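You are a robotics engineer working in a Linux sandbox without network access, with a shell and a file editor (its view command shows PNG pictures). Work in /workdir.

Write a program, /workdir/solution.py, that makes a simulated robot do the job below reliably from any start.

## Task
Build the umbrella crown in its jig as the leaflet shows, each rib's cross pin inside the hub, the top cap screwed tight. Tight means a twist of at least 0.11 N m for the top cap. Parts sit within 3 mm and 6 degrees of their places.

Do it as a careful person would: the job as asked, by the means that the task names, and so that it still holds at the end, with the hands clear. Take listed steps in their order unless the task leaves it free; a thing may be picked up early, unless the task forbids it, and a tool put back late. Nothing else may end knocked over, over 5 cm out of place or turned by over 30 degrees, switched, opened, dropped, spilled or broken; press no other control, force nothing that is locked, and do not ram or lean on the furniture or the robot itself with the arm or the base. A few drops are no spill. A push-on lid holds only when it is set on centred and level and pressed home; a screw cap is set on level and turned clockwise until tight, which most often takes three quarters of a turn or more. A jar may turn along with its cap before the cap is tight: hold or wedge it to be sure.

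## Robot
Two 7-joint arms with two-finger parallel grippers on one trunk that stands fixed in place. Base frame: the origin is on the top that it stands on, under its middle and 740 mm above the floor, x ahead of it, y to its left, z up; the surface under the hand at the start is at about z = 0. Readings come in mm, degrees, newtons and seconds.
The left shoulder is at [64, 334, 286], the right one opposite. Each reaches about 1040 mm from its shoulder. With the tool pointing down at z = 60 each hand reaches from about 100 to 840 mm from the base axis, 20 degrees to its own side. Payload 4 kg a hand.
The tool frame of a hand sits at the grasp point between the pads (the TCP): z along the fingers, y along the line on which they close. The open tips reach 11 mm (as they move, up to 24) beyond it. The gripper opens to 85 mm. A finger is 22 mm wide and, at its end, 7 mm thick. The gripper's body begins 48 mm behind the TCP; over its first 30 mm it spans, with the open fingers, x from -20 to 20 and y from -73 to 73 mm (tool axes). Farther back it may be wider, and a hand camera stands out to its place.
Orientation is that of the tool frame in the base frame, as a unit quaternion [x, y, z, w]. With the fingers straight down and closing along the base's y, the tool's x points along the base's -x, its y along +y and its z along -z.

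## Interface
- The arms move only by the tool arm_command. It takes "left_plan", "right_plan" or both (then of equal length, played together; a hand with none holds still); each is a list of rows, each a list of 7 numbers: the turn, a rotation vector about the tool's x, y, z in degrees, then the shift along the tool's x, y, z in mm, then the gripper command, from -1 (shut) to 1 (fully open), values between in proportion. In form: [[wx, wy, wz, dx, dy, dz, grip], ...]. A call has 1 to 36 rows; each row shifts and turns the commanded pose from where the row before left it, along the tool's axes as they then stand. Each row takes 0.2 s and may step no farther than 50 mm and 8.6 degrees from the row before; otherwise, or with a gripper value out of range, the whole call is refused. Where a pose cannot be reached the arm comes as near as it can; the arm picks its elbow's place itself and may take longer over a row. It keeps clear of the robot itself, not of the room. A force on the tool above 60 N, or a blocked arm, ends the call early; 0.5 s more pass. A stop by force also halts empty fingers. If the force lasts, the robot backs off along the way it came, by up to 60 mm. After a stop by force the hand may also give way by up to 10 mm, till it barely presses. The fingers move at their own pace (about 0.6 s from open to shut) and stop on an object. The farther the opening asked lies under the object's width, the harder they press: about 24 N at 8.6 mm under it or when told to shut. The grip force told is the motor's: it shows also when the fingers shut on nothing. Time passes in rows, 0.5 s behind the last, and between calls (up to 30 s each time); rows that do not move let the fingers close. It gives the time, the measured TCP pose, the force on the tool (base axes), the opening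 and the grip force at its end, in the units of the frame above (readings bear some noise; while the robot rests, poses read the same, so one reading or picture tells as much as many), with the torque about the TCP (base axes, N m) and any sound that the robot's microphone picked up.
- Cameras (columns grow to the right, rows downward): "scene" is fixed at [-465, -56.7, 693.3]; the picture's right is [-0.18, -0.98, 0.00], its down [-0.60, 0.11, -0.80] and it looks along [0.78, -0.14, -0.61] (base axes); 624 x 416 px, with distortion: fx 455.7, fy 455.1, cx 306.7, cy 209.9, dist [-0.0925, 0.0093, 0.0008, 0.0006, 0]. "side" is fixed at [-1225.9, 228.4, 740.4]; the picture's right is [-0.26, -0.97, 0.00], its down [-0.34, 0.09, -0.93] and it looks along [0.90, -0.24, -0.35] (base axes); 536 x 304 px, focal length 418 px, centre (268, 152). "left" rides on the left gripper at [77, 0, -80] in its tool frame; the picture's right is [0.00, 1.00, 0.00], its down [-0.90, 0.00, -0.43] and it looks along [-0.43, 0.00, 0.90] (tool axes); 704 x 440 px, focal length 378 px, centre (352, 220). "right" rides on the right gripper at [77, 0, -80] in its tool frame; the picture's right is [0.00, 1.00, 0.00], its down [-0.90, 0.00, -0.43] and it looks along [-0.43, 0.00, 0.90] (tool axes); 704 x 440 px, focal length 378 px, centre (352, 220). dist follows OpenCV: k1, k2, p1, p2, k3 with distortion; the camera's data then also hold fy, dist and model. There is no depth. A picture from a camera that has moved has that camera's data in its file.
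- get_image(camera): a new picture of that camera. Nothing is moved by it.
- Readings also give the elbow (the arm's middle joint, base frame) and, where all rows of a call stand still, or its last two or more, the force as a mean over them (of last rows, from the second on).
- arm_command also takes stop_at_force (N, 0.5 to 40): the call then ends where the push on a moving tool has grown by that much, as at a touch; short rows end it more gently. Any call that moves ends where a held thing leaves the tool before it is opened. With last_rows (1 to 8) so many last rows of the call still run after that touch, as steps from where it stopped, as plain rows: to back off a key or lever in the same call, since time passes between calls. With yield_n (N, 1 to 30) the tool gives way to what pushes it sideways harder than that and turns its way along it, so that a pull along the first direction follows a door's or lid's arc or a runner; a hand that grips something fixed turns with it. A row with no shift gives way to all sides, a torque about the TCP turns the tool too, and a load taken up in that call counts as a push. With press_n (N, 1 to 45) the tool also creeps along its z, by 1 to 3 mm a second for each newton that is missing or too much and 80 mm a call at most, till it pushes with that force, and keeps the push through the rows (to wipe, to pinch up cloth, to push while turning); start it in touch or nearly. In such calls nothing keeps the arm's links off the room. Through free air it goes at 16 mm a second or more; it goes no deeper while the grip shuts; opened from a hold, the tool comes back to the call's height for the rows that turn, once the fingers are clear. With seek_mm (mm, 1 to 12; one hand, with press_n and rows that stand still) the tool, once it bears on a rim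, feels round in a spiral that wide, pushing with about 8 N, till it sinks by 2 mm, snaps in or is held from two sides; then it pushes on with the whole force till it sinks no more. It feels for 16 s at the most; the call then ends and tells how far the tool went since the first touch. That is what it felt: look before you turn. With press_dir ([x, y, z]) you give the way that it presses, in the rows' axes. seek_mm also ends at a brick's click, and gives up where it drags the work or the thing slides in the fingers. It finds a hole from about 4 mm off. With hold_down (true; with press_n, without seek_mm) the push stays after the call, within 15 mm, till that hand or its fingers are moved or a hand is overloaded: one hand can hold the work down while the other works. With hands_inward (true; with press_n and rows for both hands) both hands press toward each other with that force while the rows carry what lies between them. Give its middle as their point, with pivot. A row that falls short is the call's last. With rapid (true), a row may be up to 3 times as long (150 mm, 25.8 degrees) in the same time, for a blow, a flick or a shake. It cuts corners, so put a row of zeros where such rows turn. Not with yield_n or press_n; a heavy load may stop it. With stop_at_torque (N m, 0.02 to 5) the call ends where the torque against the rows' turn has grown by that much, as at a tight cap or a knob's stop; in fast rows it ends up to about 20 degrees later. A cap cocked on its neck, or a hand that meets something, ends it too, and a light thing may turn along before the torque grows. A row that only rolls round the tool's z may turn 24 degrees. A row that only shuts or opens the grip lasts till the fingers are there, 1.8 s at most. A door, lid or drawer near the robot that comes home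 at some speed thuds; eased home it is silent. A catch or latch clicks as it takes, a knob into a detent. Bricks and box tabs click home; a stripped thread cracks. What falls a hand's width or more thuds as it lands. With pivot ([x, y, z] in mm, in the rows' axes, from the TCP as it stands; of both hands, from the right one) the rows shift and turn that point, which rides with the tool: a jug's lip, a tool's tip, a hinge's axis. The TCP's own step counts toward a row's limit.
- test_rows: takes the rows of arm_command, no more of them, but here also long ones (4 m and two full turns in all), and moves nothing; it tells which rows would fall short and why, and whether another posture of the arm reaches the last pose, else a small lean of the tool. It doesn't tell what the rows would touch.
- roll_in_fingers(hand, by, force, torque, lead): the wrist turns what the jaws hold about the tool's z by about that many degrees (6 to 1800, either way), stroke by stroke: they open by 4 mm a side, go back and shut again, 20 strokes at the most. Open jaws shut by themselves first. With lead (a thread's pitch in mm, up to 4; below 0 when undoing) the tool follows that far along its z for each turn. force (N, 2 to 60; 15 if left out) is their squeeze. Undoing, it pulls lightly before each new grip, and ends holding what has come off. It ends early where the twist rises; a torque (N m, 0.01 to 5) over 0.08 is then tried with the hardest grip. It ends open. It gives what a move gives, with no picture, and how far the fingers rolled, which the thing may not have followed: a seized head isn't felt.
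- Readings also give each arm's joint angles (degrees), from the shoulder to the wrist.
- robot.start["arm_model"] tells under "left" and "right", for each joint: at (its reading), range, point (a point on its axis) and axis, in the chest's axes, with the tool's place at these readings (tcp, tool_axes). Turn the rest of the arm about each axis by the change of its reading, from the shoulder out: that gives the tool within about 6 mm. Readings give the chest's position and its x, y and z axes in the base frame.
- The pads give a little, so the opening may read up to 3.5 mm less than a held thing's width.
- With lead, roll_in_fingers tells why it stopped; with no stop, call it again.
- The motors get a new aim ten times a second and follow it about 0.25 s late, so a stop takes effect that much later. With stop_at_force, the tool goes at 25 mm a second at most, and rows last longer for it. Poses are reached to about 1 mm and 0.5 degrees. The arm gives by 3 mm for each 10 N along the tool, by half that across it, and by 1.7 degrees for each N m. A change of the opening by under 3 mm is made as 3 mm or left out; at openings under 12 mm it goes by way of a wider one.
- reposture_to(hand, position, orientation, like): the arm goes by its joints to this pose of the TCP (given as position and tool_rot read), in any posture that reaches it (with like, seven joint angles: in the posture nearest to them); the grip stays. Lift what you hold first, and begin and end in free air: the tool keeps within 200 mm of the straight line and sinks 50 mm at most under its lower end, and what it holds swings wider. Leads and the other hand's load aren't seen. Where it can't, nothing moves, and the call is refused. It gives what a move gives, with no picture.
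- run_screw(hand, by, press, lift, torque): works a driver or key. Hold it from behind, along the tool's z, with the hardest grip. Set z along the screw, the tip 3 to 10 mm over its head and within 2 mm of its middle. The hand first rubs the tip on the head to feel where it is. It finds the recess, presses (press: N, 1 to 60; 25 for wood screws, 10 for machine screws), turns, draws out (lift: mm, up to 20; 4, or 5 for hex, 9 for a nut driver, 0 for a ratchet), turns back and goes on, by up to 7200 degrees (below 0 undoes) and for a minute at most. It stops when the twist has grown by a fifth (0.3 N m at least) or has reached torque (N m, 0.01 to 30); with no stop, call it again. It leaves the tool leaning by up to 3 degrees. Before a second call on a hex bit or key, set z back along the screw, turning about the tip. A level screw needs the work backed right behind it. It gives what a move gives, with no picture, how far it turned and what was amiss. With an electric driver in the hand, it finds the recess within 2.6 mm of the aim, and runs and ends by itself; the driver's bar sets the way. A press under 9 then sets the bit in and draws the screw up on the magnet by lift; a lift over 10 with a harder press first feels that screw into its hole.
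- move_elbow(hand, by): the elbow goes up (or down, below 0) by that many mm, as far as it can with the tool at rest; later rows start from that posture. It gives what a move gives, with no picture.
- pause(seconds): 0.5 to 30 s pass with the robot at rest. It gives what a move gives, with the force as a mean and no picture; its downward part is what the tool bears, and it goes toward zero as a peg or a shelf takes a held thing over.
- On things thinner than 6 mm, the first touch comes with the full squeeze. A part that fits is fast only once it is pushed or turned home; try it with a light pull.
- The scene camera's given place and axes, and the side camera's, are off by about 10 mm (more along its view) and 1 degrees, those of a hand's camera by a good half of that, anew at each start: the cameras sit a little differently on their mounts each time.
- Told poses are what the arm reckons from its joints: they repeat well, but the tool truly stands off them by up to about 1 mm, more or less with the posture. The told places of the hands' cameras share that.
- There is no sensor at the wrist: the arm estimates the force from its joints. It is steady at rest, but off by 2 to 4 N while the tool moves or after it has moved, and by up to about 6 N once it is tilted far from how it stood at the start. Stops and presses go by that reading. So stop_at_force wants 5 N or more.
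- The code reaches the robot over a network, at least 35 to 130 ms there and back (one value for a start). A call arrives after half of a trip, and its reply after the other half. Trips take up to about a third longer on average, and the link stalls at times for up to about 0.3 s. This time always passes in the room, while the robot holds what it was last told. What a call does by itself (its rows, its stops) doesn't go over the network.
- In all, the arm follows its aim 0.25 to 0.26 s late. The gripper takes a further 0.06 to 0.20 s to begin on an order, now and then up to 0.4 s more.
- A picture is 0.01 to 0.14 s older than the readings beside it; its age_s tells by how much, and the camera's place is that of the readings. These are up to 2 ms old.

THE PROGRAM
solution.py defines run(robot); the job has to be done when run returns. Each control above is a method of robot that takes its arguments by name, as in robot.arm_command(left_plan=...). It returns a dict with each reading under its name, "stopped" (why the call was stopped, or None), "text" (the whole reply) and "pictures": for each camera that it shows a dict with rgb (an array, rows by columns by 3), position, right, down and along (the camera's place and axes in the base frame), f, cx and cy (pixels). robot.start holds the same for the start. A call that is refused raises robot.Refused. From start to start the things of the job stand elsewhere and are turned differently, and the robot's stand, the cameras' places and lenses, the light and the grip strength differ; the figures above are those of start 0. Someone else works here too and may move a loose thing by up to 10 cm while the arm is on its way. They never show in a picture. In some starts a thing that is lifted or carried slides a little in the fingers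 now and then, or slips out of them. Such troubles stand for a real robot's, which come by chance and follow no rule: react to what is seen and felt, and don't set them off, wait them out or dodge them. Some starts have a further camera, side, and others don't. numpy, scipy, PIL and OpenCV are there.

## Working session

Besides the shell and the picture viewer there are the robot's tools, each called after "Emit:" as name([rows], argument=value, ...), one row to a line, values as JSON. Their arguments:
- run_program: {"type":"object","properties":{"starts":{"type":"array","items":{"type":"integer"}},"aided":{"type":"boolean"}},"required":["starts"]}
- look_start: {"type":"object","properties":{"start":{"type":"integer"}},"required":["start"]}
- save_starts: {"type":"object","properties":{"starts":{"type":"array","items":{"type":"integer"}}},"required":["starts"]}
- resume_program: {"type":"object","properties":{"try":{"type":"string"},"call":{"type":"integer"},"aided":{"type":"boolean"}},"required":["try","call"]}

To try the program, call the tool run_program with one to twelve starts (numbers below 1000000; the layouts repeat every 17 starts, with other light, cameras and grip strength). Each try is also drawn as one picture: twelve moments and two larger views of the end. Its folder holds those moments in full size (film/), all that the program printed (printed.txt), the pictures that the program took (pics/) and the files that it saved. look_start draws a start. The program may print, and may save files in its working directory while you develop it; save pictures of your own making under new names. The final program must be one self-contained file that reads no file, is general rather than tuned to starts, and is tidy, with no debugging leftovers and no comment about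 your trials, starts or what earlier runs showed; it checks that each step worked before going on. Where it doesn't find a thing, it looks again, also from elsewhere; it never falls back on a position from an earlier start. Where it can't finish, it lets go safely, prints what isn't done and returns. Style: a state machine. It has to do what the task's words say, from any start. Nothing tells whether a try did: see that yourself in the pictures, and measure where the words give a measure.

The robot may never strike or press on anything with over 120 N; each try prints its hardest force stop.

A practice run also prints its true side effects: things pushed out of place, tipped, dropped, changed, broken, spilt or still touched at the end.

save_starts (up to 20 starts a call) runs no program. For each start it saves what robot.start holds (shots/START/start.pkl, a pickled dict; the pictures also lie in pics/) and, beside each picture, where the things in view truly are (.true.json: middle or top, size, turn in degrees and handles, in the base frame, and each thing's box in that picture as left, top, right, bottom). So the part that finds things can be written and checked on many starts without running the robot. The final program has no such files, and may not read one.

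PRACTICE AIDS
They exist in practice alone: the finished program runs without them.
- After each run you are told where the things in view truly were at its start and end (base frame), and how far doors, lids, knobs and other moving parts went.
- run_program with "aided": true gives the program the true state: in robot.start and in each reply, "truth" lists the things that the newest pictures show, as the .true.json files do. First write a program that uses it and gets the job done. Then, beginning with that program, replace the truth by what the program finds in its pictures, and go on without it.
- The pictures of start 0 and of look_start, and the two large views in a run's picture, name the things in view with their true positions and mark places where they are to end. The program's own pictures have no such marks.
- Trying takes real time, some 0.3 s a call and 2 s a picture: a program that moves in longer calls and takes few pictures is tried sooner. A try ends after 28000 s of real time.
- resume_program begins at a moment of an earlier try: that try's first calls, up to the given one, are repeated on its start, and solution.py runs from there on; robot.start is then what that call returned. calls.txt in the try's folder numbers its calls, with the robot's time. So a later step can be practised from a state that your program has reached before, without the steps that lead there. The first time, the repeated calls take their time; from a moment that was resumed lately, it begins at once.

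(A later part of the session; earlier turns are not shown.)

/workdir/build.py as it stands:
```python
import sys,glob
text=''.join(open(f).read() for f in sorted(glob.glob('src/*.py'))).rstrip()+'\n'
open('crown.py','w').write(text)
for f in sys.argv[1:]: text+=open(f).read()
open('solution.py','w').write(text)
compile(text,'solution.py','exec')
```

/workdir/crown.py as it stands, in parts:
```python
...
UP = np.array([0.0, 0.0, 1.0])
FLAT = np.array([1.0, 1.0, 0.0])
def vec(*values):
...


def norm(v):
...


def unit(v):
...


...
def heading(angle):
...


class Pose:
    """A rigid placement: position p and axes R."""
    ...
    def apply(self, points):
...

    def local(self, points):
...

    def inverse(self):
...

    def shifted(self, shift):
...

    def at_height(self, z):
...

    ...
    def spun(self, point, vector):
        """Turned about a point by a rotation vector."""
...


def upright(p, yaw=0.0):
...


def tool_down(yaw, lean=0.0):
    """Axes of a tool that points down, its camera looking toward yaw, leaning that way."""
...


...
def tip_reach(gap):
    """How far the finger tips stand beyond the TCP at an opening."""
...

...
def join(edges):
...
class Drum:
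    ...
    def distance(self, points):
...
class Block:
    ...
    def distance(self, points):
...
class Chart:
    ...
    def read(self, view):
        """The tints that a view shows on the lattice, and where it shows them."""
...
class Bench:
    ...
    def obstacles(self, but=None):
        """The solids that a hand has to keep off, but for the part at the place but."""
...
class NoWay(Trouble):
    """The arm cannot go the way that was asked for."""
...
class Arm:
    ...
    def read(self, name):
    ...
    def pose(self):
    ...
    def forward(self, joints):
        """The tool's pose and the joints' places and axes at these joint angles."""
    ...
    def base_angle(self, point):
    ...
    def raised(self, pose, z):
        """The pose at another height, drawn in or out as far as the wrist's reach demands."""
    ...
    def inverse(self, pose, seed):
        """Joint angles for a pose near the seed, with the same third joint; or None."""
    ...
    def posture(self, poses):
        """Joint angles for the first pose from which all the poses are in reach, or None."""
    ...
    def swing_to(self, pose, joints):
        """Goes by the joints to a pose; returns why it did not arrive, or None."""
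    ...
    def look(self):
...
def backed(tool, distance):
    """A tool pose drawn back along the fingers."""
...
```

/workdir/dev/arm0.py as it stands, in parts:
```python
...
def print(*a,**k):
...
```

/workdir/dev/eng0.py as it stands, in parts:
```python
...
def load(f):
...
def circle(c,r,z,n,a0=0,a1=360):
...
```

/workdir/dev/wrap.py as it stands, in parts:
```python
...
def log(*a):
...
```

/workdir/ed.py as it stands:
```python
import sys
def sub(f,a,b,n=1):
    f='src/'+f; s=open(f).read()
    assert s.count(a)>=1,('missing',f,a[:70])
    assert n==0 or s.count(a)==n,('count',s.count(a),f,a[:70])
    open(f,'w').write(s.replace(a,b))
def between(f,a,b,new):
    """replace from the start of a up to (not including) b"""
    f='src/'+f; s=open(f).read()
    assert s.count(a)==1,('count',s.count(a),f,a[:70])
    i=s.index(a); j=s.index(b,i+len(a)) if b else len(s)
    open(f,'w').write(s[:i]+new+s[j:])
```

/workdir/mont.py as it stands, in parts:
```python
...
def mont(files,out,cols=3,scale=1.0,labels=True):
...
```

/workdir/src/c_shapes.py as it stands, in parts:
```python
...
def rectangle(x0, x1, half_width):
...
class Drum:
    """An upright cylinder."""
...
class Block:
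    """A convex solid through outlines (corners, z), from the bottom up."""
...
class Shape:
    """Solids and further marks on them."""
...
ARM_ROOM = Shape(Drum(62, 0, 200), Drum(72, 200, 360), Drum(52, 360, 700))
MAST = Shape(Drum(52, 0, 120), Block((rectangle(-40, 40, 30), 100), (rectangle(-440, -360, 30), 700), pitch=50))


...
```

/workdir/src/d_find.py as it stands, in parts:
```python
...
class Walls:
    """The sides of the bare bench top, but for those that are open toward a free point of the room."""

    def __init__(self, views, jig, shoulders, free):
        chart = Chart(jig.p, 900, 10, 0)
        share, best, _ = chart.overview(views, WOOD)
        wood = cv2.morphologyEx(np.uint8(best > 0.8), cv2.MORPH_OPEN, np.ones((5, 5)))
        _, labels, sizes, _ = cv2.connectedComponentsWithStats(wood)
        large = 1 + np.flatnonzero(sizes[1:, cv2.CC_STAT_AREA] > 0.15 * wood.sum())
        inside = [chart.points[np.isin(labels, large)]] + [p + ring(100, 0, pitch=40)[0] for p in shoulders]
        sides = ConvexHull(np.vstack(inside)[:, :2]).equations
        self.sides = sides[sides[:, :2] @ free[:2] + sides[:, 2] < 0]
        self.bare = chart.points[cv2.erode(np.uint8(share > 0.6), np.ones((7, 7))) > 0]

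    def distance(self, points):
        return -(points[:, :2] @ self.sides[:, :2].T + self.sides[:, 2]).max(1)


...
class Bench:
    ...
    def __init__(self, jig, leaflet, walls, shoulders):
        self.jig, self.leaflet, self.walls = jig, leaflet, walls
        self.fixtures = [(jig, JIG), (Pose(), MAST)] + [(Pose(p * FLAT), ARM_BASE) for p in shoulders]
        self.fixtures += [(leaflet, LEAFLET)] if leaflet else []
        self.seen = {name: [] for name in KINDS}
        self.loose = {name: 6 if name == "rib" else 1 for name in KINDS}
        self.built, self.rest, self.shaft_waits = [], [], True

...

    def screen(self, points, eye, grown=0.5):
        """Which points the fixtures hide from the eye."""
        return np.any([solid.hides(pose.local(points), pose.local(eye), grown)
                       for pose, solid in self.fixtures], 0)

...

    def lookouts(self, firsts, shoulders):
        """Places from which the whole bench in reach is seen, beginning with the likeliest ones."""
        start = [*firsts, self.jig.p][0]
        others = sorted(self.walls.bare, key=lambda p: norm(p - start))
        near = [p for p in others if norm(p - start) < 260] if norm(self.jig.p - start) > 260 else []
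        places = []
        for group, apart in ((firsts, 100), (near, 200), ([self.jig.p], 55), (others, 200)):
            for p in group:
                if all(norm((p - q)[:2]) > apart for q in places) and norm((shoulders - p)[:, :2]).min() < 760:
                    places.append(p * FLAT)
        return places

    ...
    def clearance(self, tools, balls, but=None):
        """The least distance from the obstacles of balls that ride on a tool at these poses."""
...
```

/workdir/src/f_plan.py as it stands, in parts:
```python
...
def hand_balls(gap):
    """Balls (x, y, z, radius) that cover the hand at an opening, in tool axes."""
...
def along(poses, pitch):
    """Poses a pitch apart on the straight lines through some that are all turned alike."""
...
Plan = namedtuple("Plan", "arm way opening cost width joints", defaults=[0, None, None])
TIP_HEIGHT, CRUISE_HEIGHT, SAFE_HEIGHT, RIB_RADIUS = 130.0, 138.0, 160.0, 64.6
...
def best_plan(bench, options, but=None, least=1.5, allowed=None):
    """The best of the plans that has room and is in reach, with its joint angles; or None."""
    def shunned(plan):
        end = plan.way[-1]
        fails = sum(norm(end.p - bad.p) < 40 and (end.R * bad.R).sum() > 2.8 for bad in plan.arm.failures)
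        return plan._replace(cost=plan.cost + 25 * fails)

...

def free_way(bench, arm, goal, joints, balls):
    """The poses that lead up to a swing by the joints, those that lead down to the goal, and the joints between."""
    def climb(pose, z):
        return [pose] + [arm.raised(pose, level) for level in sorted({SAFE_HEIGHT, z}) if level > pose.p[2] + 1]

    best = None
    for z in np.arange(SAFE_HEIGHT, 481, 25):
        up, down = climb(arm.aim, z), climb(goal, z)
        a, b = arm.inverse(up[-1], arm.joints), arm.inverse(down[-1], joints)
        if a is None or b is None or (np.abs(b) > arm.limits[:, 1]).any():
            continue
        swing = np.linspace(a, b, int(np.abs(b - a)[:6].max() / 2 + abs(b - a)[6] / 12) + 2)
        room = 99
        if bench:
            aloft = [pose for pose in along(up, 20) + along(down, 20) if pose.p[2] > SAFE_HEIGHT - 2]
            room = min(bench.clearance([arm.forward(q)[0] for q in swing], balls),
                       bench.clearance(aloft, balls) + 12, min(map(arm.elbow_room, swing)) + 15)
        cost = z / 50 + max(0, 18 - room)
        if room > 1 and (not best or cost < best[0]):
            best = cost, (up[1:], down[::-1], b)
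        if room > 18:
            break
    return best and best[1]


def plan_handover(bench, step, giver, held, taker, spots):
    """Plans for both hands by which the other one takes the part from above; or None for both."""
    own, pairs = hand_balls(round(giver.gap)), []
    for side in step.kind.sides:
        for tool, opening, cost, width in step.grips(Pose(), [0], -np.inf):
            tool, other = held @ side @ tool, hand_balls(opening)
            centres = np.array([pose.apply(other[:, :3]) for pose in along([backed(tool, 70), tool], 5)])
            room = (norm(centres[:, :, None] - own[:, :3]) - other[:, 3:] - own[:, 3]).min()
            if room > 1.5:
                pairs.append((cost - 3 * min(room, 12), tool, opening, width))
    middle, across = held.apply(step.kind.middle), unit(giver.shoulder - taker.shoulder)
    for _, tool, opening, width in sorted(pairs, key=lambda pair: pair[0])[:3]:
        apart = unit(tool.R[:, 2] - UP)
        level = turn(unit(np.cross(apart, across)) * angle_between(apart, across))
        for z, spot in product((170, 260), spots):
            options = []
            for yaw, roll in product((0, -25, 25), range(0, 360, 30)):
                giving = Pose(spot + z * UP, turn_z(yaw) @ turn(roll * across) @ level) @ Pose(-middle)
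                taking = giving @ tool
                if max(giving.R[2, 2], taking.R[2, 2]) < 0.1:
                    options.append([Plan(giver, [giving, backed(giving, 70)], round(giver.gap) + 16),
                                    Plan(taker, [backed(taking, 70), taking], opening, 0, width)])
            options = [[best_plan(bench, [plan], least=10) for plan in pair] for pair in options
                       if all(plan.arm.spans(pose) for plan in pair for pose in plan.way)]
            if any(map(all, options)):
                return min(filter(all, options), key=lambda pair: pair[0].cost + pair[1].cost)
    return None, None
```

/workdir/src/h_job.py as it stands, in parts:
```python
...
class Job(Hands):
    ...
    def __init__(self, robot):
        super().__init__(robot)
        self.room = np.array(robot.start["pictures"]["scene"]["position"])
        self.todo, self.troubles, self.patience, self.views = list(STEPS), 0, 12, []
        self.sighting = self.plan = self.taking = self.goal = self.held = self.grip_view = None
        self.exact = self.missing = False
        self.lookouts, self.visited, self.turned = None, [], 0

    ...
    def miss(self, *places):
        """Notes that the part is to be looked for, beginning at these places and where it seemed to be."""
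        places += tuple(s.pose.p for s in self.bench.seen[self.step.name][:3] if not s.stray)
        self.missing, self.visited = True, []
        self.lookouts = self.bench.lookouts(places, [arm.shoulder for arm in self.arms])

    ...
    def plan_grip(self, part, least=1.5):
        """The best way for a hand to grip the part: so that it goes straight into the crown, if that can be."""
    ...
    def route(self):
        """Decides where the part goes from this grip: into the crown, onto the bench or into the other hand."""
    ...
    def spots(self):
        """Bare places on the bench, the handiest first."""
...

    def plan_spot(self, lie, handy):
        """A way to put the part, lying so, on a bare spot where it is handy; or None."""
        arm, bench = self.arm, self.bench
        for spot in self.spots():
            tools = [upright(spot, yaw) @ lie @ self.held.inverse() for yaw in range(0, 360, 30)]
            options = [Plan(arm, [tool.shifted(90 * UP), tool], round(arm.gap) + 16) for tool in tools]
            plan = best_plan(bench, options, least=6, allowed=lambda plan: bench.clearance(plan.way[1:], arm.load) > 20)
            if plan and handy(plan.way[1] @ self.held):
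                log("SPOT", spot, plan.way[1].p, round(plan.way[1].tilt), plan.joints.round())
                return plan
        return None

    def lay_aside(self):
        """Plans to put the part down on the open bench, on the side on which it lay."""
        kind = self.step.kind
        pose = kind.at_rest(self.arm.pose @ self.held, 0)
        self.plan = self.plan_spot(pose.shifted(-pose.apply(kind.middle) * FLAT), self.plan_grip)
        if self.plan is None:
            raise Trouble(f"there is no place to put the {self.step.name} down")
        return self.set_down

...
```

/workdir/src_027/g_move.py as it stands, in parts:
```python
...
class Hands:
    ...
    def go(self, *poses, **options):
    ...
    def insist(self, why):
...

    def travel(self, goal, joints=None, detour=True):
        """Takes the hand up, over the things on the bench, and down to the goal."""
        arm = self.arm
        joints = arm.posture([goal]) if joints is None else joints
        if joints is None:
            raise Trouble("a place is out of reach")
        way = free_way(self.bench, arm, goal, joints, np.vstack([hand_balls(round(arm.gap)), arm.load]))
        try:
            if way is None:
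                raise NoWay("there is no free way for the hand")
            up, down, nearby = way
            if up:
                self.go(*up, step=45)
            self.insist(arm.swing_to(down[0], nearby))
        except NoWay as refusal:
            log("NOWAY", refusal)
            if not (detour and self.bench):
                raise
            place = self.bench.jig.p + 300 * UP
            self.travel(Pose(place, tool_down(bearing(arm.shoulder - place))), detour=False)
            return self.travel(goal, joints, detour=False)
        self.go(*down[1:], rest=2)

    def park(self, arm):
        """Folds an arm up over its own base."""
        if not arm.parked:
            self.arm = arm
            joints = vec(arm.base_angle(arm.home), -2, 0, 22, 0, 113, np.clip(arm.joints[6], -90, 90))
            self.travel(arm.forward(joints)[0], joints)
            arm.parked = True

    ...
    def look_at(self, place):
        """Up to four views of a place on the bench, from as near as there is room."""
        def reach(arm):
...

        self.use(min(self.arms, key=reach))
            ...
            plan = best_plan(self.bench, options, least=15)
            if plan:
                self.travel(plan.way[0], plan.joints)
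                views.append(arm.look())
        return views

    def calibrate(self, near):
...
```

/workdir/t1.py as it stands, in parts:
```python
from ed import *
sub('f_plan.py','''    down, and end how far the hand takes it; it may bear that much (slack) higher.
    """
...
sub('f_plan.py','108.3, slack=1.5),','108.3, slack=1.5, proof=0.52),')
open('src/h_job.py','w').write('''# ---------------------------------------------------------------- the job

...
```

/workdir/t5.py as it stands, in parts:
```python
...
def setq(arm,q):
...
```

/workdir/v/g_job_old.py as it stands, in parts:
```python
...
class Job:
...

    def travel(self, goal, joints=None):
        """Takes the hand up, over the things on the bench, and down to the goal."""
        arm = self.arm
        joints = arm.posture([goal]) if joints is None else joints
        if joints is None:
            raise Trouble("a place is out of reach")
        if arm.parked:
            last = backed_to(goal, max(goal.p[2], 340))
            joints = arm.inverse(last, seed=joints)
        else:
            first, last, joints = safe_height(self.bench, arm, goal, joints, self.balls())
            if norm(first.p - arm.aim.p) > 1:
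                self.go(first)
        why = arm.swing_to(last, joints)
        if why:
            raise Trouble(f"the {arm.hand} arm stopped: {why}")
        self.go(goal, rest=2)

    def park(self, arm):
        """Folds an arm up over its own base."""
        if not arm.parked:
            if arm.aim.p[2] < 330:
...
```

View /workdir/shots/14/pics/000_scene.png

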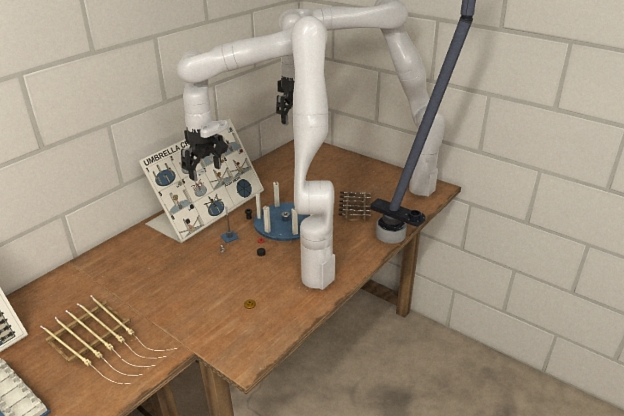

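```bash
cd /workdir && cat > e1.py <<'EOF'
from ed import *
# walls: the mast's top is a free point too
sub('d_find.py','''"""The sides of the bare bench top, but for those that are open toward a free point of the room."""''','''"""The sides of the bare bench top, but for those that are open toward free points of the room."""''')
sub('d_find.py','''        self.sides = sides[sides[:, :2] @ free[:2] + sides[:, 2] < 0]''','''        self.sides = sides[(free[:, :2] @ sides[:, :2].T + sides[:, 2] < 0).all(0)]''')
sub('h_job.py','''        self.room = np.array(robot.start["pictures"]["scene"]["position"])''','''        self.room = np.array([robot.start["pictures"]["scene"]["position"], MAST_TOP])''')
sub('c_shapes.py','''MAST = Shape(Drum(52, 0, 120), Block((rectangle(-40, 40, 30), 100), (rectangle(-440, -360, 30), 700), pitch=50))''','''MAST = Shape(Drum(52, 0, 120), Block((rectangle(-40, 40, 30), 100), (rectangle(-440, -360, 30), 700), pitch=50))
MAST_TOP = vec(-400, 0, 700)''')
# crowding
sub('d_find.py','''        self.jig, self.leaflet, self.walls = jig, leaflet, walls
''','''        self.jig, self.leaflet, self.walls, self.shoulders = jig, leaflet, walls, np.array(shoulders)
''')
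sub('d_find.py','''    def lookouts(self, firsts, shoulders):''','''    def lookouts(self, firsts):''')
sub('d_find.py','''norm((shoulders - p)[:, :2]).min() < 760''','''norm((self.shoulders - p)[:, :2]).min() < 760''')
sub('h_job.py','''self.bench.lookouts(places, [arm.shoulder for arm in self.arms])''','''self.bench.lookouts(places)''')
sub('d_find.py','''    def screen(self, points, eye, grown=0.5):''','''    def crowding(self, shoulder, point):
        """How closely an arm has to pass the other one to reach a point (0 where there is room)."""
        other = max(self.shoulders - shoulder, key=norm)
        return max(0, 200 - norm(np.linspace(0, point - shoulder, 20)[:, :2] - other[:2]).min())

    def screen(self, points, eye, grown=0.5):''')
sub('f_plan.py','''plan.cost + 25 * fails)''','''plan.cost + 25 * fails + bench.crowding(plan.arm.shoulder, end.p) / 4)''')
between('f_plan.py','def free_way(','def plan_handover(','''def free_way(bench, arm, goal, joints, balls, base=None):
    """The poses that lead up, the joint angles to swing through, and the poses that lead down to the goal.

    With a base angle, the arm turns to it before it changes its posture.
    """
    def climb(pose, z):
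        return [pose] + [arm.raised(pose, level) for level in sorted({SAFE_HEIGHT, z}) if level > pose.p[2] + 1]

    best = None
    for z in np.arange(SAFE_HEIGHT, 481, 25):
        up, down = climb(arm.aim, z), climb(goal, z)
        a, b = arm.inverse(up[-1], arm.joints), arm.inverse(down[-1], joints)
        if a is None or b is None or (np.abs(b) > arm.limits[:, 1]).any():
            continue
        stops = [a, b] if base is None else [a, np.r_[base, a[1:]], np.r_[base, b[1:]], b]
        swing = np.vstack([np.linspace(p, q, int(np.abs(q - p)[:6].max() / 2 + abs(q - p)[6] / 12) + 2)
                           for p, q in zip(stops, stops[1:])])
        room = 99
        if bench:
            aloft = [pose for pose in along(up, 20) + along(down, 20) if pose.p[2] > SAFE_HEIGHT - 2]
            room = min(bench.clearance([arm.forward(q)[0] for q in swing], balls),
                       bench.clearance(aloft, balls) + 12, min(map(arm.elbow_room, swing)) + 15)
        cost = z / 50 + max(0, 18 - room)
        if room > 1 and (not best or cost < best[0]):
            best = cost, (up[1:], stops[1:], down[::-1])
        if room > 18:
            break
    return best and best[1]


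''')
between('g_move.py','    def travel(','    def park(','''    def travel(self, goal, joints=None):
        """Takes the hand up, over the things on the bench, and down to the goal."""
        arm, bench = self.arm, self.bench
        joints = arm.posture([goal]) if joints is None else joints
        if joints is None:
            raise NoWay("a place is out of reach")
        balls = np.vstack([hand_balls(round(arm.gap)), arm.load])
        for base in [None, *(arm.base_angle(bench.jig.p) + vec(0, -25, 25, -50, 50) if bench else ())]:
            way = free_way(bench, arm, goal, joints, balls, base)
            log("WAY", base, way is not None) if base is not None else None
            if way:
                up, stops, down = way
                if up:
                    self.go(*up, step=45)
                with suppress(NoWay):
                    for stop in stops:
                        self.insist(arm.swing_to(down[0] if stop is stops[-1] else arm.forward(stop)[0], stop))
                    return self.go(*down[1:], rest=2)
        raise NoWay("there is no free way for the hand")

''')
sub('g_move.py','''            if plan:
                self.travel(plan.way[0], plan.joints)
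                views.append(arm.look())
''','''            if plan:
                with suppress(NoWay):
                    self.travel(plan.way[0], plan.joints)
                    views.append(arm.look())
''')
between('h_job.py','    def plan_spot(','    def lay_aside(','''    def plan_spot(self, lie, handy):
        """A way to put the part, lying so, on a bare spot where it is handy; or None."""
        arm, bench, best = self.arm, self.bench, None
        for rank, spot in enumerate(self.spots()):
            tools = [upright(spot, yaw) @ lie @ self.held.inverse() for yaw in range(0, 360, 30)]
            options = [Plan(arm, [tool.shifted(90 * UP), tool], round(arm.gap) + 16, rank / 3) for tool in tools]
            plan = best_plan(bench, options, least=6, allowed=lambda plan: bench.clearance(plan.way[1:], arm.load) > 20)
            if plan and (not best or plan.cost < best.cost) and handy(plan.way[1] @ self.held):
                best = plan
            if best and best.cost < rank / 3 + 8:
                break
        log("SPOT", best and (best.way[1].p, round(best.way[1].tilt), best.joints.round(), round(best.cost)))
        return best

''')
EOF
python3 e1.py; python3 build.py dev/wrap.py
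cat >> off.py <<'EOF'
_job_of=job_of
def job_of(f):
    j=_job_of(f)
    if j.bench is not None and not hasattr(j.bench,'shoulders'):
        j.bench.shoulders=np.array([a.shoulder for a in j.arms]); w=j.bench.walls
        w.sides=w.sides[w.sides[:,:2]@MAST_TOP[:2]+w.sides[:,2]<0]
    return j
EOF
cat > t10.py <<'EOF'
from t5 import *
import time
j=job_of('runs/027_start354/s0265_descend.pkl'); j.plan_grip(j.sighting.pose)
j=job_of('runs/027_start354/s0275_route.pkl'); t=time.time(); print(j.route(),time.time()-t)
def ways(j,goal,joints):
    arm=j.arm; balls=np.vstack([hand_balls(round(arm.gap)),arm.load])
    for base in [None,*(arm.base_angle(j.bench.jig.p)+vec(0,-25,25,-50,50))]:
        w=free_way(j.bench,arm,goal,joints,balls,base); print(base,w and ([q.round() for q in w[1]],w[2][0].p))
setq(j.arm,[67,57,-15,72,-37,18,-114]); ways(j,j.plan.way[0],j.plan.joints)
j=job_of('runs/027_start354/s0275_set_down.pkl'); setq(j.arm,[67,57,-15,72,-37,18,-114]); ways(j,j.plan.way[0],j.plan.joints)
j=job_of('runs/027_start351/s0343_descend.pkl'); print(j.bench.walls.sides); j.plan_grip(j.sighting.pose)
EOF
python3 t10.py; python3 t4.py runs/027_start351/s0343_descend.pkl 12
```

```text
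PLAN True None
PLAN False ('left', array([136.87, 535.75,  30.67]), 0, 12, 32.8, 29, array([ -52.,   14.,    0.,  135.,   15.,   40., -140.]))
PLAN True ('right', array([399.89,   4.92,  28.92]), 15, 0, 32.8, 2, array([ 44.,  29.,   0.,  91.,  -0.,  60., 151.]))
SPOT (array([410.6 ,   2.08,  29.9 ]), 44, array([ 26.,  58.,   0.,  64., -27.,  94., -34.]), 3)
<bound method Job.set_down of <crown.Job object at 0x7f8ba4a60e10>> 1.6192901134490967
None None
60.934818971907625 None
35.934818971907625 None
85.93481897190762 None
10.934818971907625 None
110.93481897190762 None
None None
60.934818971907625 ([array([  61.,   43.,  -15.,   50.,  -13.,   49., -146.]), array([  61.,   17.,    0.,   93., -135.,  -48.,  -74.]), array([  94.,   17.,    0.,   93., -135.,  -48.,  -74.])], array([182.07, 237.06, 360.  ]))
35.934818971907625 None
85.93481897190762 None
10.934818971907625 None
110.93481897190762 None
[[    1.      -0.01  -635.57]
 [    1.      -0.    -640.05]
 [   -0.18    -0.98  -415.1 ]
 [    0.      -1.    -434.65]
 [   -0.89     0.45  -449.56]
 [    0.71     0.71 -1142.26]
 [    0.55     0.83 -1169.35]
 [   -0.71     0.71  -668.43]
 [   -0.82     0.57  -532.32]]
PLAN True None
PLAN False None
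[111.7 202.6   0. ] [230.05 155.35   0.  ] 30.080370694763282
1.0 -169 48 29.6 DISC [ 0. 18. 19.  4.] 16 17 8.3 [('r', array([ 125.,   50.,    0.,   80.,   44.,   79., -134.])), ('l', array([ 170.,   36.,   30.,  120.,    6.,   71., -153.]))]
0.2 11 -44 29.6 DISC [  0. -18.  19.   4.] 16 17 8.0 [('r', array([122.,  47.,   0.,  81.,  42.,  76.,  49.])), ('l', None)]
0.2 -169 48 37.6 DISC [ 0. 22. 18.  4.] 16 17 8.3 [('r', array([ 125.,   50.,    0.,   80.,   44.,   79., -134.])), ('l', array([ 170.,   36.,   30.,  120.,    6.,   71., -153.]))]
-0.6 11 -44 37.6 DISC [  0. -22.  18.   4.] 16 17 8.0 [('r', array([122.,  47.,   0.,  81.,  42.,  76.,  49.])), ('l', None)]
-1.3 -169 36 29.6 DISC [ 0. 18. 19.  4.] 16 17 7.1 [('r', array([ 117.,   41.,    0.,   83.,   37.,   71., -123.])), ('l', None)]
-1.3 11 -36 29.6 DISC [  0. -18.  19.   4.] 16 17 7.1 [('r', array([117.,  41.,   0.,  83.,  37.,  71.,  57.])), ('l', None)]
-2.2 -169 36 37.6 DISC [ 0. 22. 18.  4.] 16 17 7.1 [('r', array([ 117.,   41.,    0.,   83.,   37.,   71., -123.])), ('l', None)]
-2.2 11 -36 37.6 DISC [  0. -22.  18.   4.] 16 17 7.1 [('r', array([117.,  41.,   0.,  83.,  37.,  71.,  57.])), ('l', None)]
-3.3 -169 24 29.6 DISC [ 0. 18. 19.  4.] 15 16 5.8 [('r', array([ 106.,   36.,    0.,   85.,   27.,   64., -108.])), ('l', None)]
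-3.3 11 -24 29.6 DISC [  0. -18.  19.   4.] 15 16 5.8 [('r', array([106.,  36.,   0.,  85.,  27.,  64.,  72.])), ('l', None)]
-4.3 -169 24 37.6 DISC [ 0. 22. 18.  4.] 15 16 5.8 [('r', array([ 106.,   36.,    0.,   85.,   27.,   64., -108.])), ('l', None)]
-4.3 -154 24 37.6 DISC [ 0. 22. 18.  4.] 15 16 5.2 [('r', array([106.,  30.,   0.,  96.,  30.,  54., -98.])), ('l', None)]
```

```bash
cd /workdir && cat > e1.py <<'EOF'
from ed import *
between('f_plan.py','def free_way(','def plan_handover(','''def climbs(arm, pose, joints):
    """For each of a row of heights: the poses that lead up to it, or as far as they can, and the joints there."""
    top = None
    for z in np.arange(SAFE_HEIGHT, 481, 25):
        poses = [pose] + [arm.raised(pose, level) for level in sorted({SAFE_HEIGHT, z}) if level > pose.p[2] + 1]
        there = arm.inverse(poses[-1], joints)
        if there is not None and (np.abs(there) < arm.limits[:, 1]).all():
            top = poses, there
        yield top


def free_way(bench, arm, goal, joints, balls, base=None):
    """The poses that lead up, the joint angles to swing through, and the poses that lead down to the goal.

    With a base angle, the arm turns to it before it changes its posture.
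    """
    best = None
    for level, ends in enumerate(zip(climbs(arm, arm.aim, arm.joints), climbs(arm, goal, joints))):
        if not all(ends):
            continue
        (up, a), (down, b) = ends
        stops = [a, b] if base is None else [a, np.r_[base, a[1:]], np.r_[base, b[1:]], b]
        swing = np.vstack([np.linspace(p, q, int(np.abs(q - p)[:6].max() / 2 + abs(q - p)[6] / 12) + 2)
                           for p, q in zip(stops, stops[1:])])
        room = 99
        if bench:
            aloft = [pose for pose in along(up, 20) + along(down, 20) if pose.p[2] > SAFE_HEIGHT - 2]
            room = min(bench.clearance([arm.forward(q)[0] for q in swing], balls),
                       bench.clearance(aloft, balls) + 12, min(map(arm.elbow_room, swing)) + 15)
        cost = level / 2 + max(0, 18 - room)
        if room > 1 and (not best or cost < best[0]):
            best = cost, (up[1:], stops[1:], down[::-1])
        if room > 18:
            break
    return best and best[1]


''')
EOF
python3 e1.py; python3 build.py dev/wrap.py; python3 t10.py | head -18 | cut -c1-220
python3 - <<'EOF'
import glob,re,pickle,numpy as np
T=pickle.load(open('/workdir/v/truth.pkl','rb'))
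full={'shaft':'umbrella shaft','runner':'black runner','spring':'buffer spring','hub':'slotted hub','plate':'brass lock plate','washer':'red washer','cap':'top cap','rib':'umbrella rib'}
for d in sorted(glob.glob('/workdir/runs/02[0-7]_start*')):
    s=int(d.split('start')[1]); 
    try: L=open(d+'/log.txt').read().split('\n')
    except: continue
    name=None; done=set()
    for l in L:
        if l.startswith('STEP'): name=l.split()[1]; key=l
        m=re.match(r'REFIND \[\(\[([-\d.]+), ([-\d.]+)',l)
        if m and name and key not in done:
            done.add(key); p=np.array([float(m[1]),float(m[2])])
            c=min((np.array(t['centre'][:2]) for t in T[s%17] if t['name']==full[name]),key=lambda c:np.linalg.norm(c-p),default=None)
            if c is not None and np.linalg.norm(c-p)>8: print(d[-14:],key,c,p,np.linalg.norm(c-p).round())
EOF
```

```text
PLAN True None
PLAN False ('left', array([136.87, 535.75,  30.67]), 0, 12, 32.8, 29, array([ -52.,   14.,    0.,  135.,   15.,   40., -140.]))
PLAN True ('right', array([399.89,   4.92,  28.92]), 15, 0, 32.8, 2, array([ 44.,  29.,   0.,  91.,  -0.,  60., 151.]))
SPOT (array([410.6 ,   2.08,  29.9 ]), 44, array([ 26.,  58.,   0.,  64., -27.,  94., -34.]), 3)
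<bound method Job.set_down of <crown.Job object at 0x7fd4645a0e10>> 1.556250810623169
None ([array([ 26.,  48.,   0.,  49., -31., 116., -47.])], array([410.6 ,   2.08, 310.  ]))
60.934818971907625 ([array([  61.,   43.,  -15.,   50.,  -13.,   49., -146.]), array([ 61.,  48.,   0.,  49., -31., 116., -47.]), array([ 26.,  48.,   0.,  49., -31., 116., -47.])], array([410.6 ,   2.08, 310.  ]))
35.934818971907625 ([array([  36.,   43.,  -15.,   50.,  -13.,   49., -146.]), array([ 36.,  48.,   0.,  49., -31., 116., -47.]), array([ 26.,  48.,   0.,  49., -31., 116., -47.])], array([410.6 ,   2.08, 310.  ]))
85.93481897190762 None
10.934818971907625 None
110.93481897190762 None
None None
60.934818971907625 ([array([  61.,   43.,  -15.,   50.,  -13.,   49., -146.]), array([  61.,   17.,    0.,   93., -135.,  -48.,  -74.]), array([  94.,   17.,    0.,   93., -135.,  -48.,  -74.])], array([182.07, 237.06, 3
35.934818971907625 None
85.93481897190762 None
10.934818971907625 None
110.93481897190762 None
[[    1.      -0.01  -635.57]
uns/026_start5 STEP rib 2 [ 189. -210.] [ 179.2 -215.8] 11.0
s/027_start344 STEP rib 5 [ 239. -248.] [ 229.4 -242.7] 11.0
s/027_start349 STEP rib 5 [ 322. -145.] [ 312.4 -150.5] 11.0
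```

```bash
cd /workdir && cat > mv.py <<'EOF'
import glob,re,pickle,numpy as np,sys
T=pickle.load(open('/workdir/v/truth.pkl','rb'))
full={'shaft':'umbrella shaft','runner':'black runner','spring':'buffer spring','hub':'slotted hub','plate':'brass lock plate','washer':'red washer','cap':'top cap','rib':'umbrella rib'}
for d in sorted(glob.glob(f'/workdir/runs/{sys.argv[1]}_start*')):
    s=int(d.split('start')[1]); 
    try: L=open(d+'/log.txt').read().split('\n')
    except: continue
    name=None; done=set(); p=None; first=None
    for l in L:
        if l.startswith('STEP'): name=l.split()[1]; key=l
        m=re.match(r"PLAN \w+ \('\w+', array\(\[ *([-\d.]+) *, +([-\d.]+)",l)
        if m:
            p=np.array([float(m[1]),float(m[2])])
            if first is None or first[0]!=key: first=key,p
        if l.startswith('GRIP') and key not in done and p is not None:
            done.add(key)
            c=min((np.array(t['centre'][:2]) for t in T[s%17] if t['name']==full[name]),key=lambda c:np.linalg.norm(c-p),default=None)
            if c is not None and np.linalg.norm(c-p)>(17 if name=='rib' else 12): print(d[-14:],key,c,first[1].round(),p.round(),np.linalg.norm(c-p).round())
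EOF
python3 mv.py '02[0-7]'; grep -c "" runs/027_start*/printed.txt | head -3; grep -l "someone\|moved" runs/02*/printed.txt runs/02*/calls.txt 2>/dev/null | head
```

```text
uns/026_start5 STEP plate 0 [175. 392.] [176. 393.] [166. 312.] 81.0
s/027_start351 STEP rib 2 [ 166. -146.] [ 138. -133.] [ 138. -133.] 31.0
s/027_start355 STEP spring 0 [421. 390.] [421. 390.] [442. 327.] 66.0
runs/027_start343/printed.txt:1
runs/027_start344/printed.txt:1
runs/027_start346/printed.txt:1
```

```bash
cd /workdir && cat > t6.py <<'EOF'
from off import *
import time
j=job_of('runs/027_start351/s0343_descend.pkl')
step,bench=j.step,j.bench
part=j.sighting.pose
names={id(v):k for k,v in vars(crown).items() if isinstance(v,(Shape,Drum))}
obs=[o for o in bench.obstacles(part.p)]
def rooms(tools,balls):
    c=np.concatenate([t.apply(balls[:,:3]) for t in tools]); r=np.tile(balls[:,3],len(tools))
    d=np.array([(s.distance(p.local(c))-r).reshape(len(tools),-1).min(1) for p,s in obs])
    return d.min(0),d.argmin(0)
for label,bite,spare,extra,side in (('base',2.1,8,0,0),('shallow',0.5,8,0,0),('spare5',2.1,5,0,0),('behind+4',2.1,8,4,0),('side+8',2.1,8,0,8),('side-8',2.1,8,0,-8)):
    tools=[];par=[]
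    for yaw in range(0,360,5):
        for lean in range(-48,49,4):
            R=tool_down(yaw,lean); anchor=part.apply([0,0,3])
            behind=np.clip(0.3*max(bite,0)/np.tan(np.radians(max(abs(lean),1))),2,11)+extra
            corner=(anchor-np.copysign(behind,lean)*heading(yaw))*FLAT; corner[2]=max(3-bite,.7)
            t=Pose(corner-R@vec(np.copysign(11,lean),0,tip_reach(21.6)),R)
            if side: t=t.spun(anchor,side*heading(yaw)).shifted(2*UP)
            tools.append(t); par.append((yaw,lean))
    t0=time.time(); d,k=rooms(tools,hand_balls(21.6+spare)); t1=time.time()-t0
    out=[]
    for i in np.flatnonzero(d>-2):
      for kind,way in (('axis',[backed(tools[i],(184-tools[i].p[2])/max(.85,-tools[i].R[2,2])),tools[i]]),('up',[tools[i].at_height(184),tools[i]]),('short',[backed(tools[i],60),tools[i]])):
        dd,kk=rooms(along(way,12),hand_balls(21.6+spare))
        if dd.min()<-2: continue
        arms=''.join(a.hand[0] for a in j.arms if a.posture(way) is not None)
        if arms: out.append((round(dd.min(),1),par[i],kind,names.get(id(obs[kk[dd.argmin()]][1]),'w'),arms))
    print(label,round(t1,1),(d>1.5).sum(),[max([o for o in out if o[2]==k],default=None) for k in ('axis','up','short')], min([o for o in out if o[0]>1],key=lambda o:abs(o[1][1]),default=None))
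EOF
python3 t6.py
```

```text
base 0.9 4 [(2.5, (185, -48), 'axis', 'DISC', 'r'), (0.8, (190, -48), 'up', 'ARM_ROOM', 'rl'), (2.5, (185, -48), 'short', 'DISC', 'r')] (1.7, (5, 44), 'axis', 'DISC', 'r')
shallow 0.8 8 [(3.1, (185, -48), 'axis', 'DISC', 'r'), (0.8, (195, -48), 'up', 'DISC', 'rl'), (3.1, (185, -48), 'short', 'DISC', 'r')] (1.5, (5, 40), 'axis', 'DISC', 'r')
spare5 0.8 6 [(2.7, (185, -48), 'axis', 'DISC', 'r'), (1.2, (190, -48), 'up', 'ARM_ROOM', 'rl'), (2.7, (185, -48), 'short', 'DISC', 'r')] (1.2, (5, 40), 'axis', 'DISC', 'r')
behind+4 0.7 18 [(4.9, (185, -48), 'axis', 'DISC', 'r'), (3.1, (195, -48), 'up', 'DISC', 'rl'), (4.9, (185, -48), 'short', 'DISC', 'r')] (1.4, (5, 36), 'axis', 'DISC', 'r')
side+8 0.6 20 [(3.6, (355, 48), 'axis', 'DISC', 'r'), (2.6, (200, -48), 'up', 'DISC', 'r'), (3.6, (355, 48), 'short', 'DISC', 'r')] (1.6, (335, 24), 'short', 'DISC', 'r')
side-8 0.6 20 [(3.6, (175, -48), 'axis', 'DISC', 'r'), (2.6, (20, 48), 'up', 'DISC', 'rl'), (3.6, (175, -48), 'short', 'DISC', 'r')] (1.6, (155, -24), 'short', 'DISC', 'r')
```

```bash
cd /workdir && cat > t11.py <<'EOF'
from off import *
import json
ims=[]
for s in range(0,34):
    d=pickle.load(open(f'shots/{s}/start.pkl','rb'))
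    for cam in ('left','right','scene'):
        p=d['pictures'][cam]
        C=Pose(p['position'],np.stack([p[k] for k in ('right','down','along')],1))
        for hand in ('left','right'):
            if hand==cam: continue
            T=Pose(d[hand+'_position'],Rotation.from_quat(d[hand+'_tool_rot']).as_matrix())
            q=C.local(T.apply([0,0,-80])); 
            if q[2]<50: continue
            u=np.array([p['cx'],p['cy']])+p['f']*q[:2]/q[2]
            h,w=p['rgb'].shape[:2]
            if 30<u[0]<w-30 and 30<u[1]<h-30:
                side=abs(unit(T.local(C.p)-[0,0,-80])[1])
                ims.append((side*p['f']/q[2],s,cam,hand,u,C,T,p))
ims.sort(key=lambda r:-r[0])
out=[]
for sc,s,cam,hand,u,C,T,p in ims[:6]:
    print(round(sc,2),s,cam,hand)
    k=6; M=np.array([[k,0,-k*(u[0]-42)],[0,k,-k*(u[1]-55)]],float)
    im=cv2.warpAffine((255*(p['rgb'][:,:,::-1]/255)**0.55).astype(np.uint8),M,(84*k,110*k),flags=cv2.INTER_CUBIC)
    out.append(im)
from mont import mont
mont(out,'v/a.png',3)
EOF
python3 t11.py
```

```text
0.77 18 scene left
0.7 23 scene left
0.69 1 scene left
0.66 20 scene left
0.59 27 scene left
0.51 20 scene right
```

View /workdir/v/a.png

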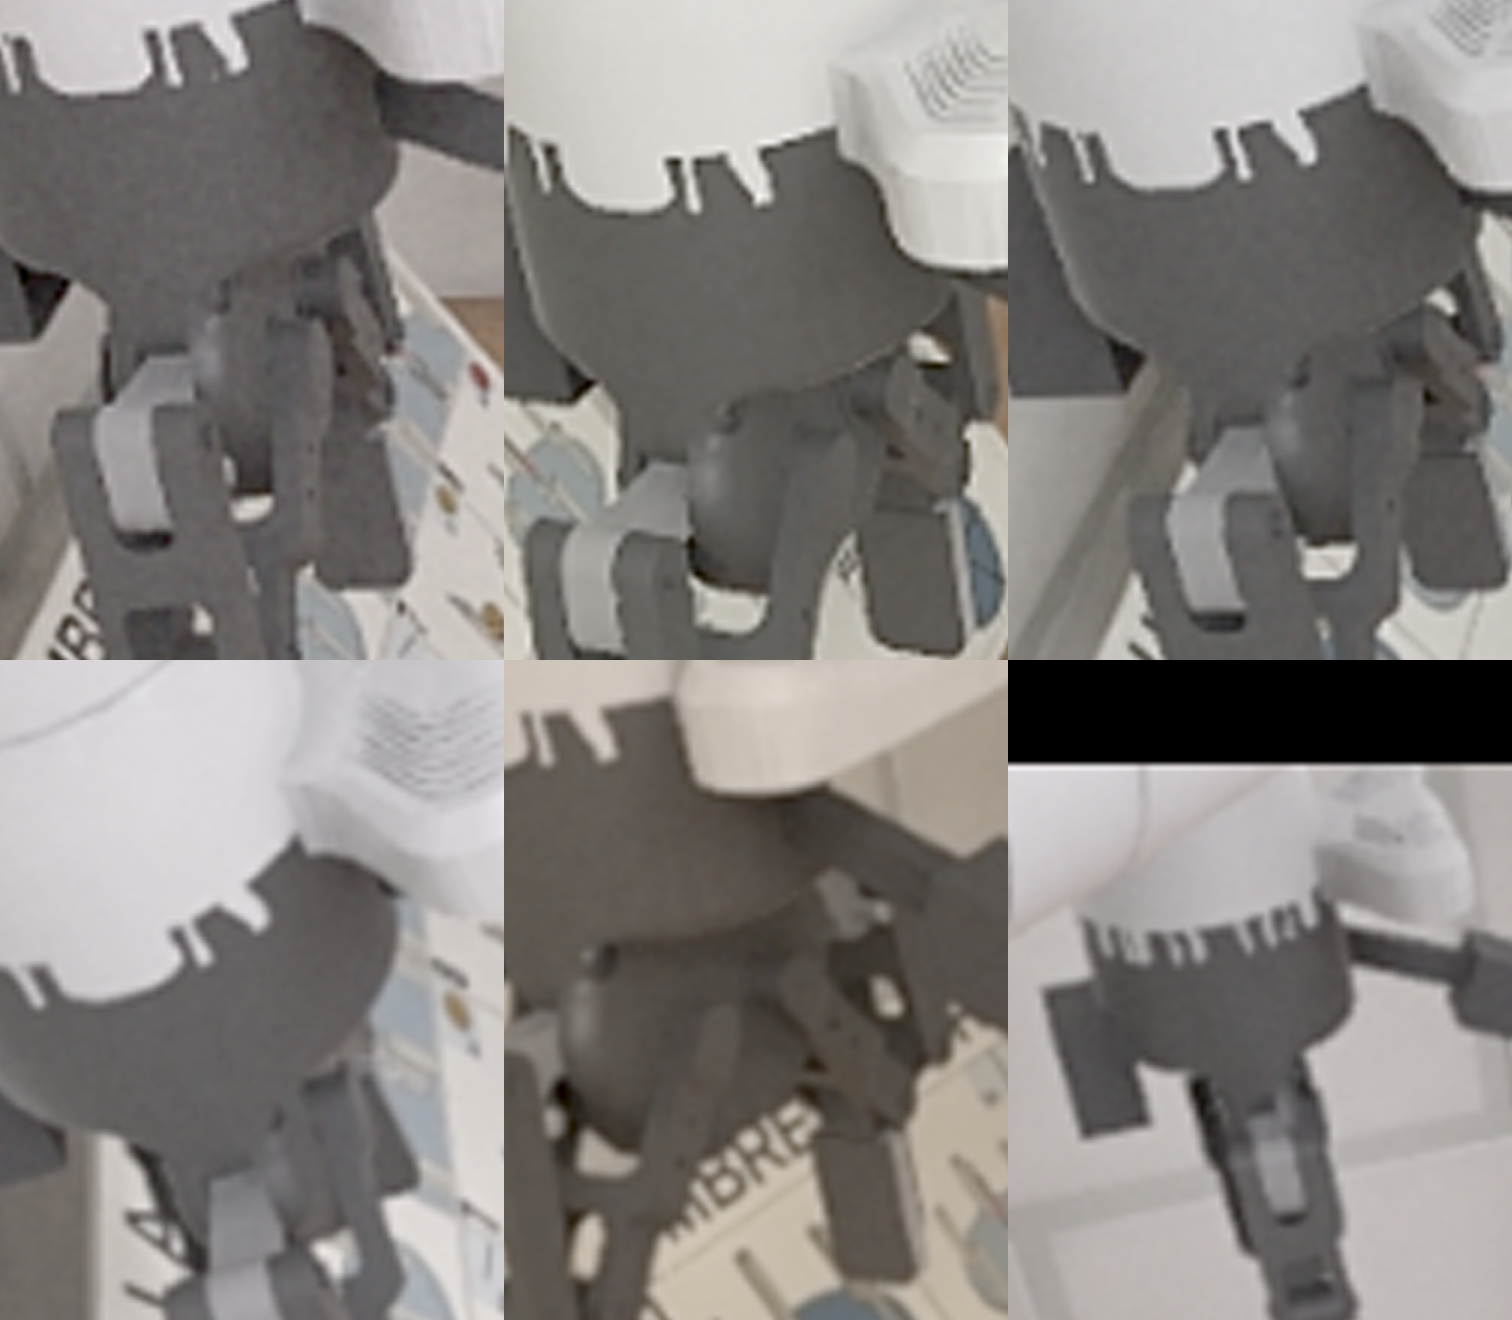

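```bash
cd /workdir && cat >> t11.py <<'EOF'
out=[]
side=[]
for sc,s,cam,hand,u,C,T,p in ims:
    d=unit(T.local(C.p)-[0,0,-80])
    side.append((abs(d[1])**4*sc,d,s,cam,hand,u,C,T,p))
side.sort(key=lambda r:-r[0])
for sc,d,s,cam,hand,u,C,T,p in side[:3]:
    print(d,s,cam,hand)
    def pr(X):
        q=C.local(T.apply(X)); x=q[...,:2]/q[...,2:]; r2=(x**2).sum(-1,keepdims=True)
        k1,k2=p.get('dist',[0,0])[:2]
        return np.array([p['cx'],p['cy']])+p['f']*x*(1+k1*r2+k2*r2*r2), p['f']/q[...,2]
    u,scale=pr(np.array([0,0,-70.]))
    k=2.6/scale; M=np.array([[k,0,260-k*u[0]],[0,k,340-k*u[1]]],float)
    im=cv2.warpAffine((255*(p['rgb'][:,:,::-1]/255)**0.55).astype(np.uint8),M,(520,680),flags=cv2.INTER_CUBIC)
    for b in hand_balls(85):
        c,sc=pr(b[:3]); cv2.circle(im,tuple(np.int32(M@[*c,1])),int(b[3]*sc*k),(0,255,0),1)
    out.append(im)
mont(out,'v/a.png',3)
EOF
python3 t11.py | tail -3
```

```text
[ 0.29  0.86 -0.42] 18 scene left
[ 0.07  0.96 -0.28] 18 scene right
[-0.04  0.91 -0.41] 20 scene right
```

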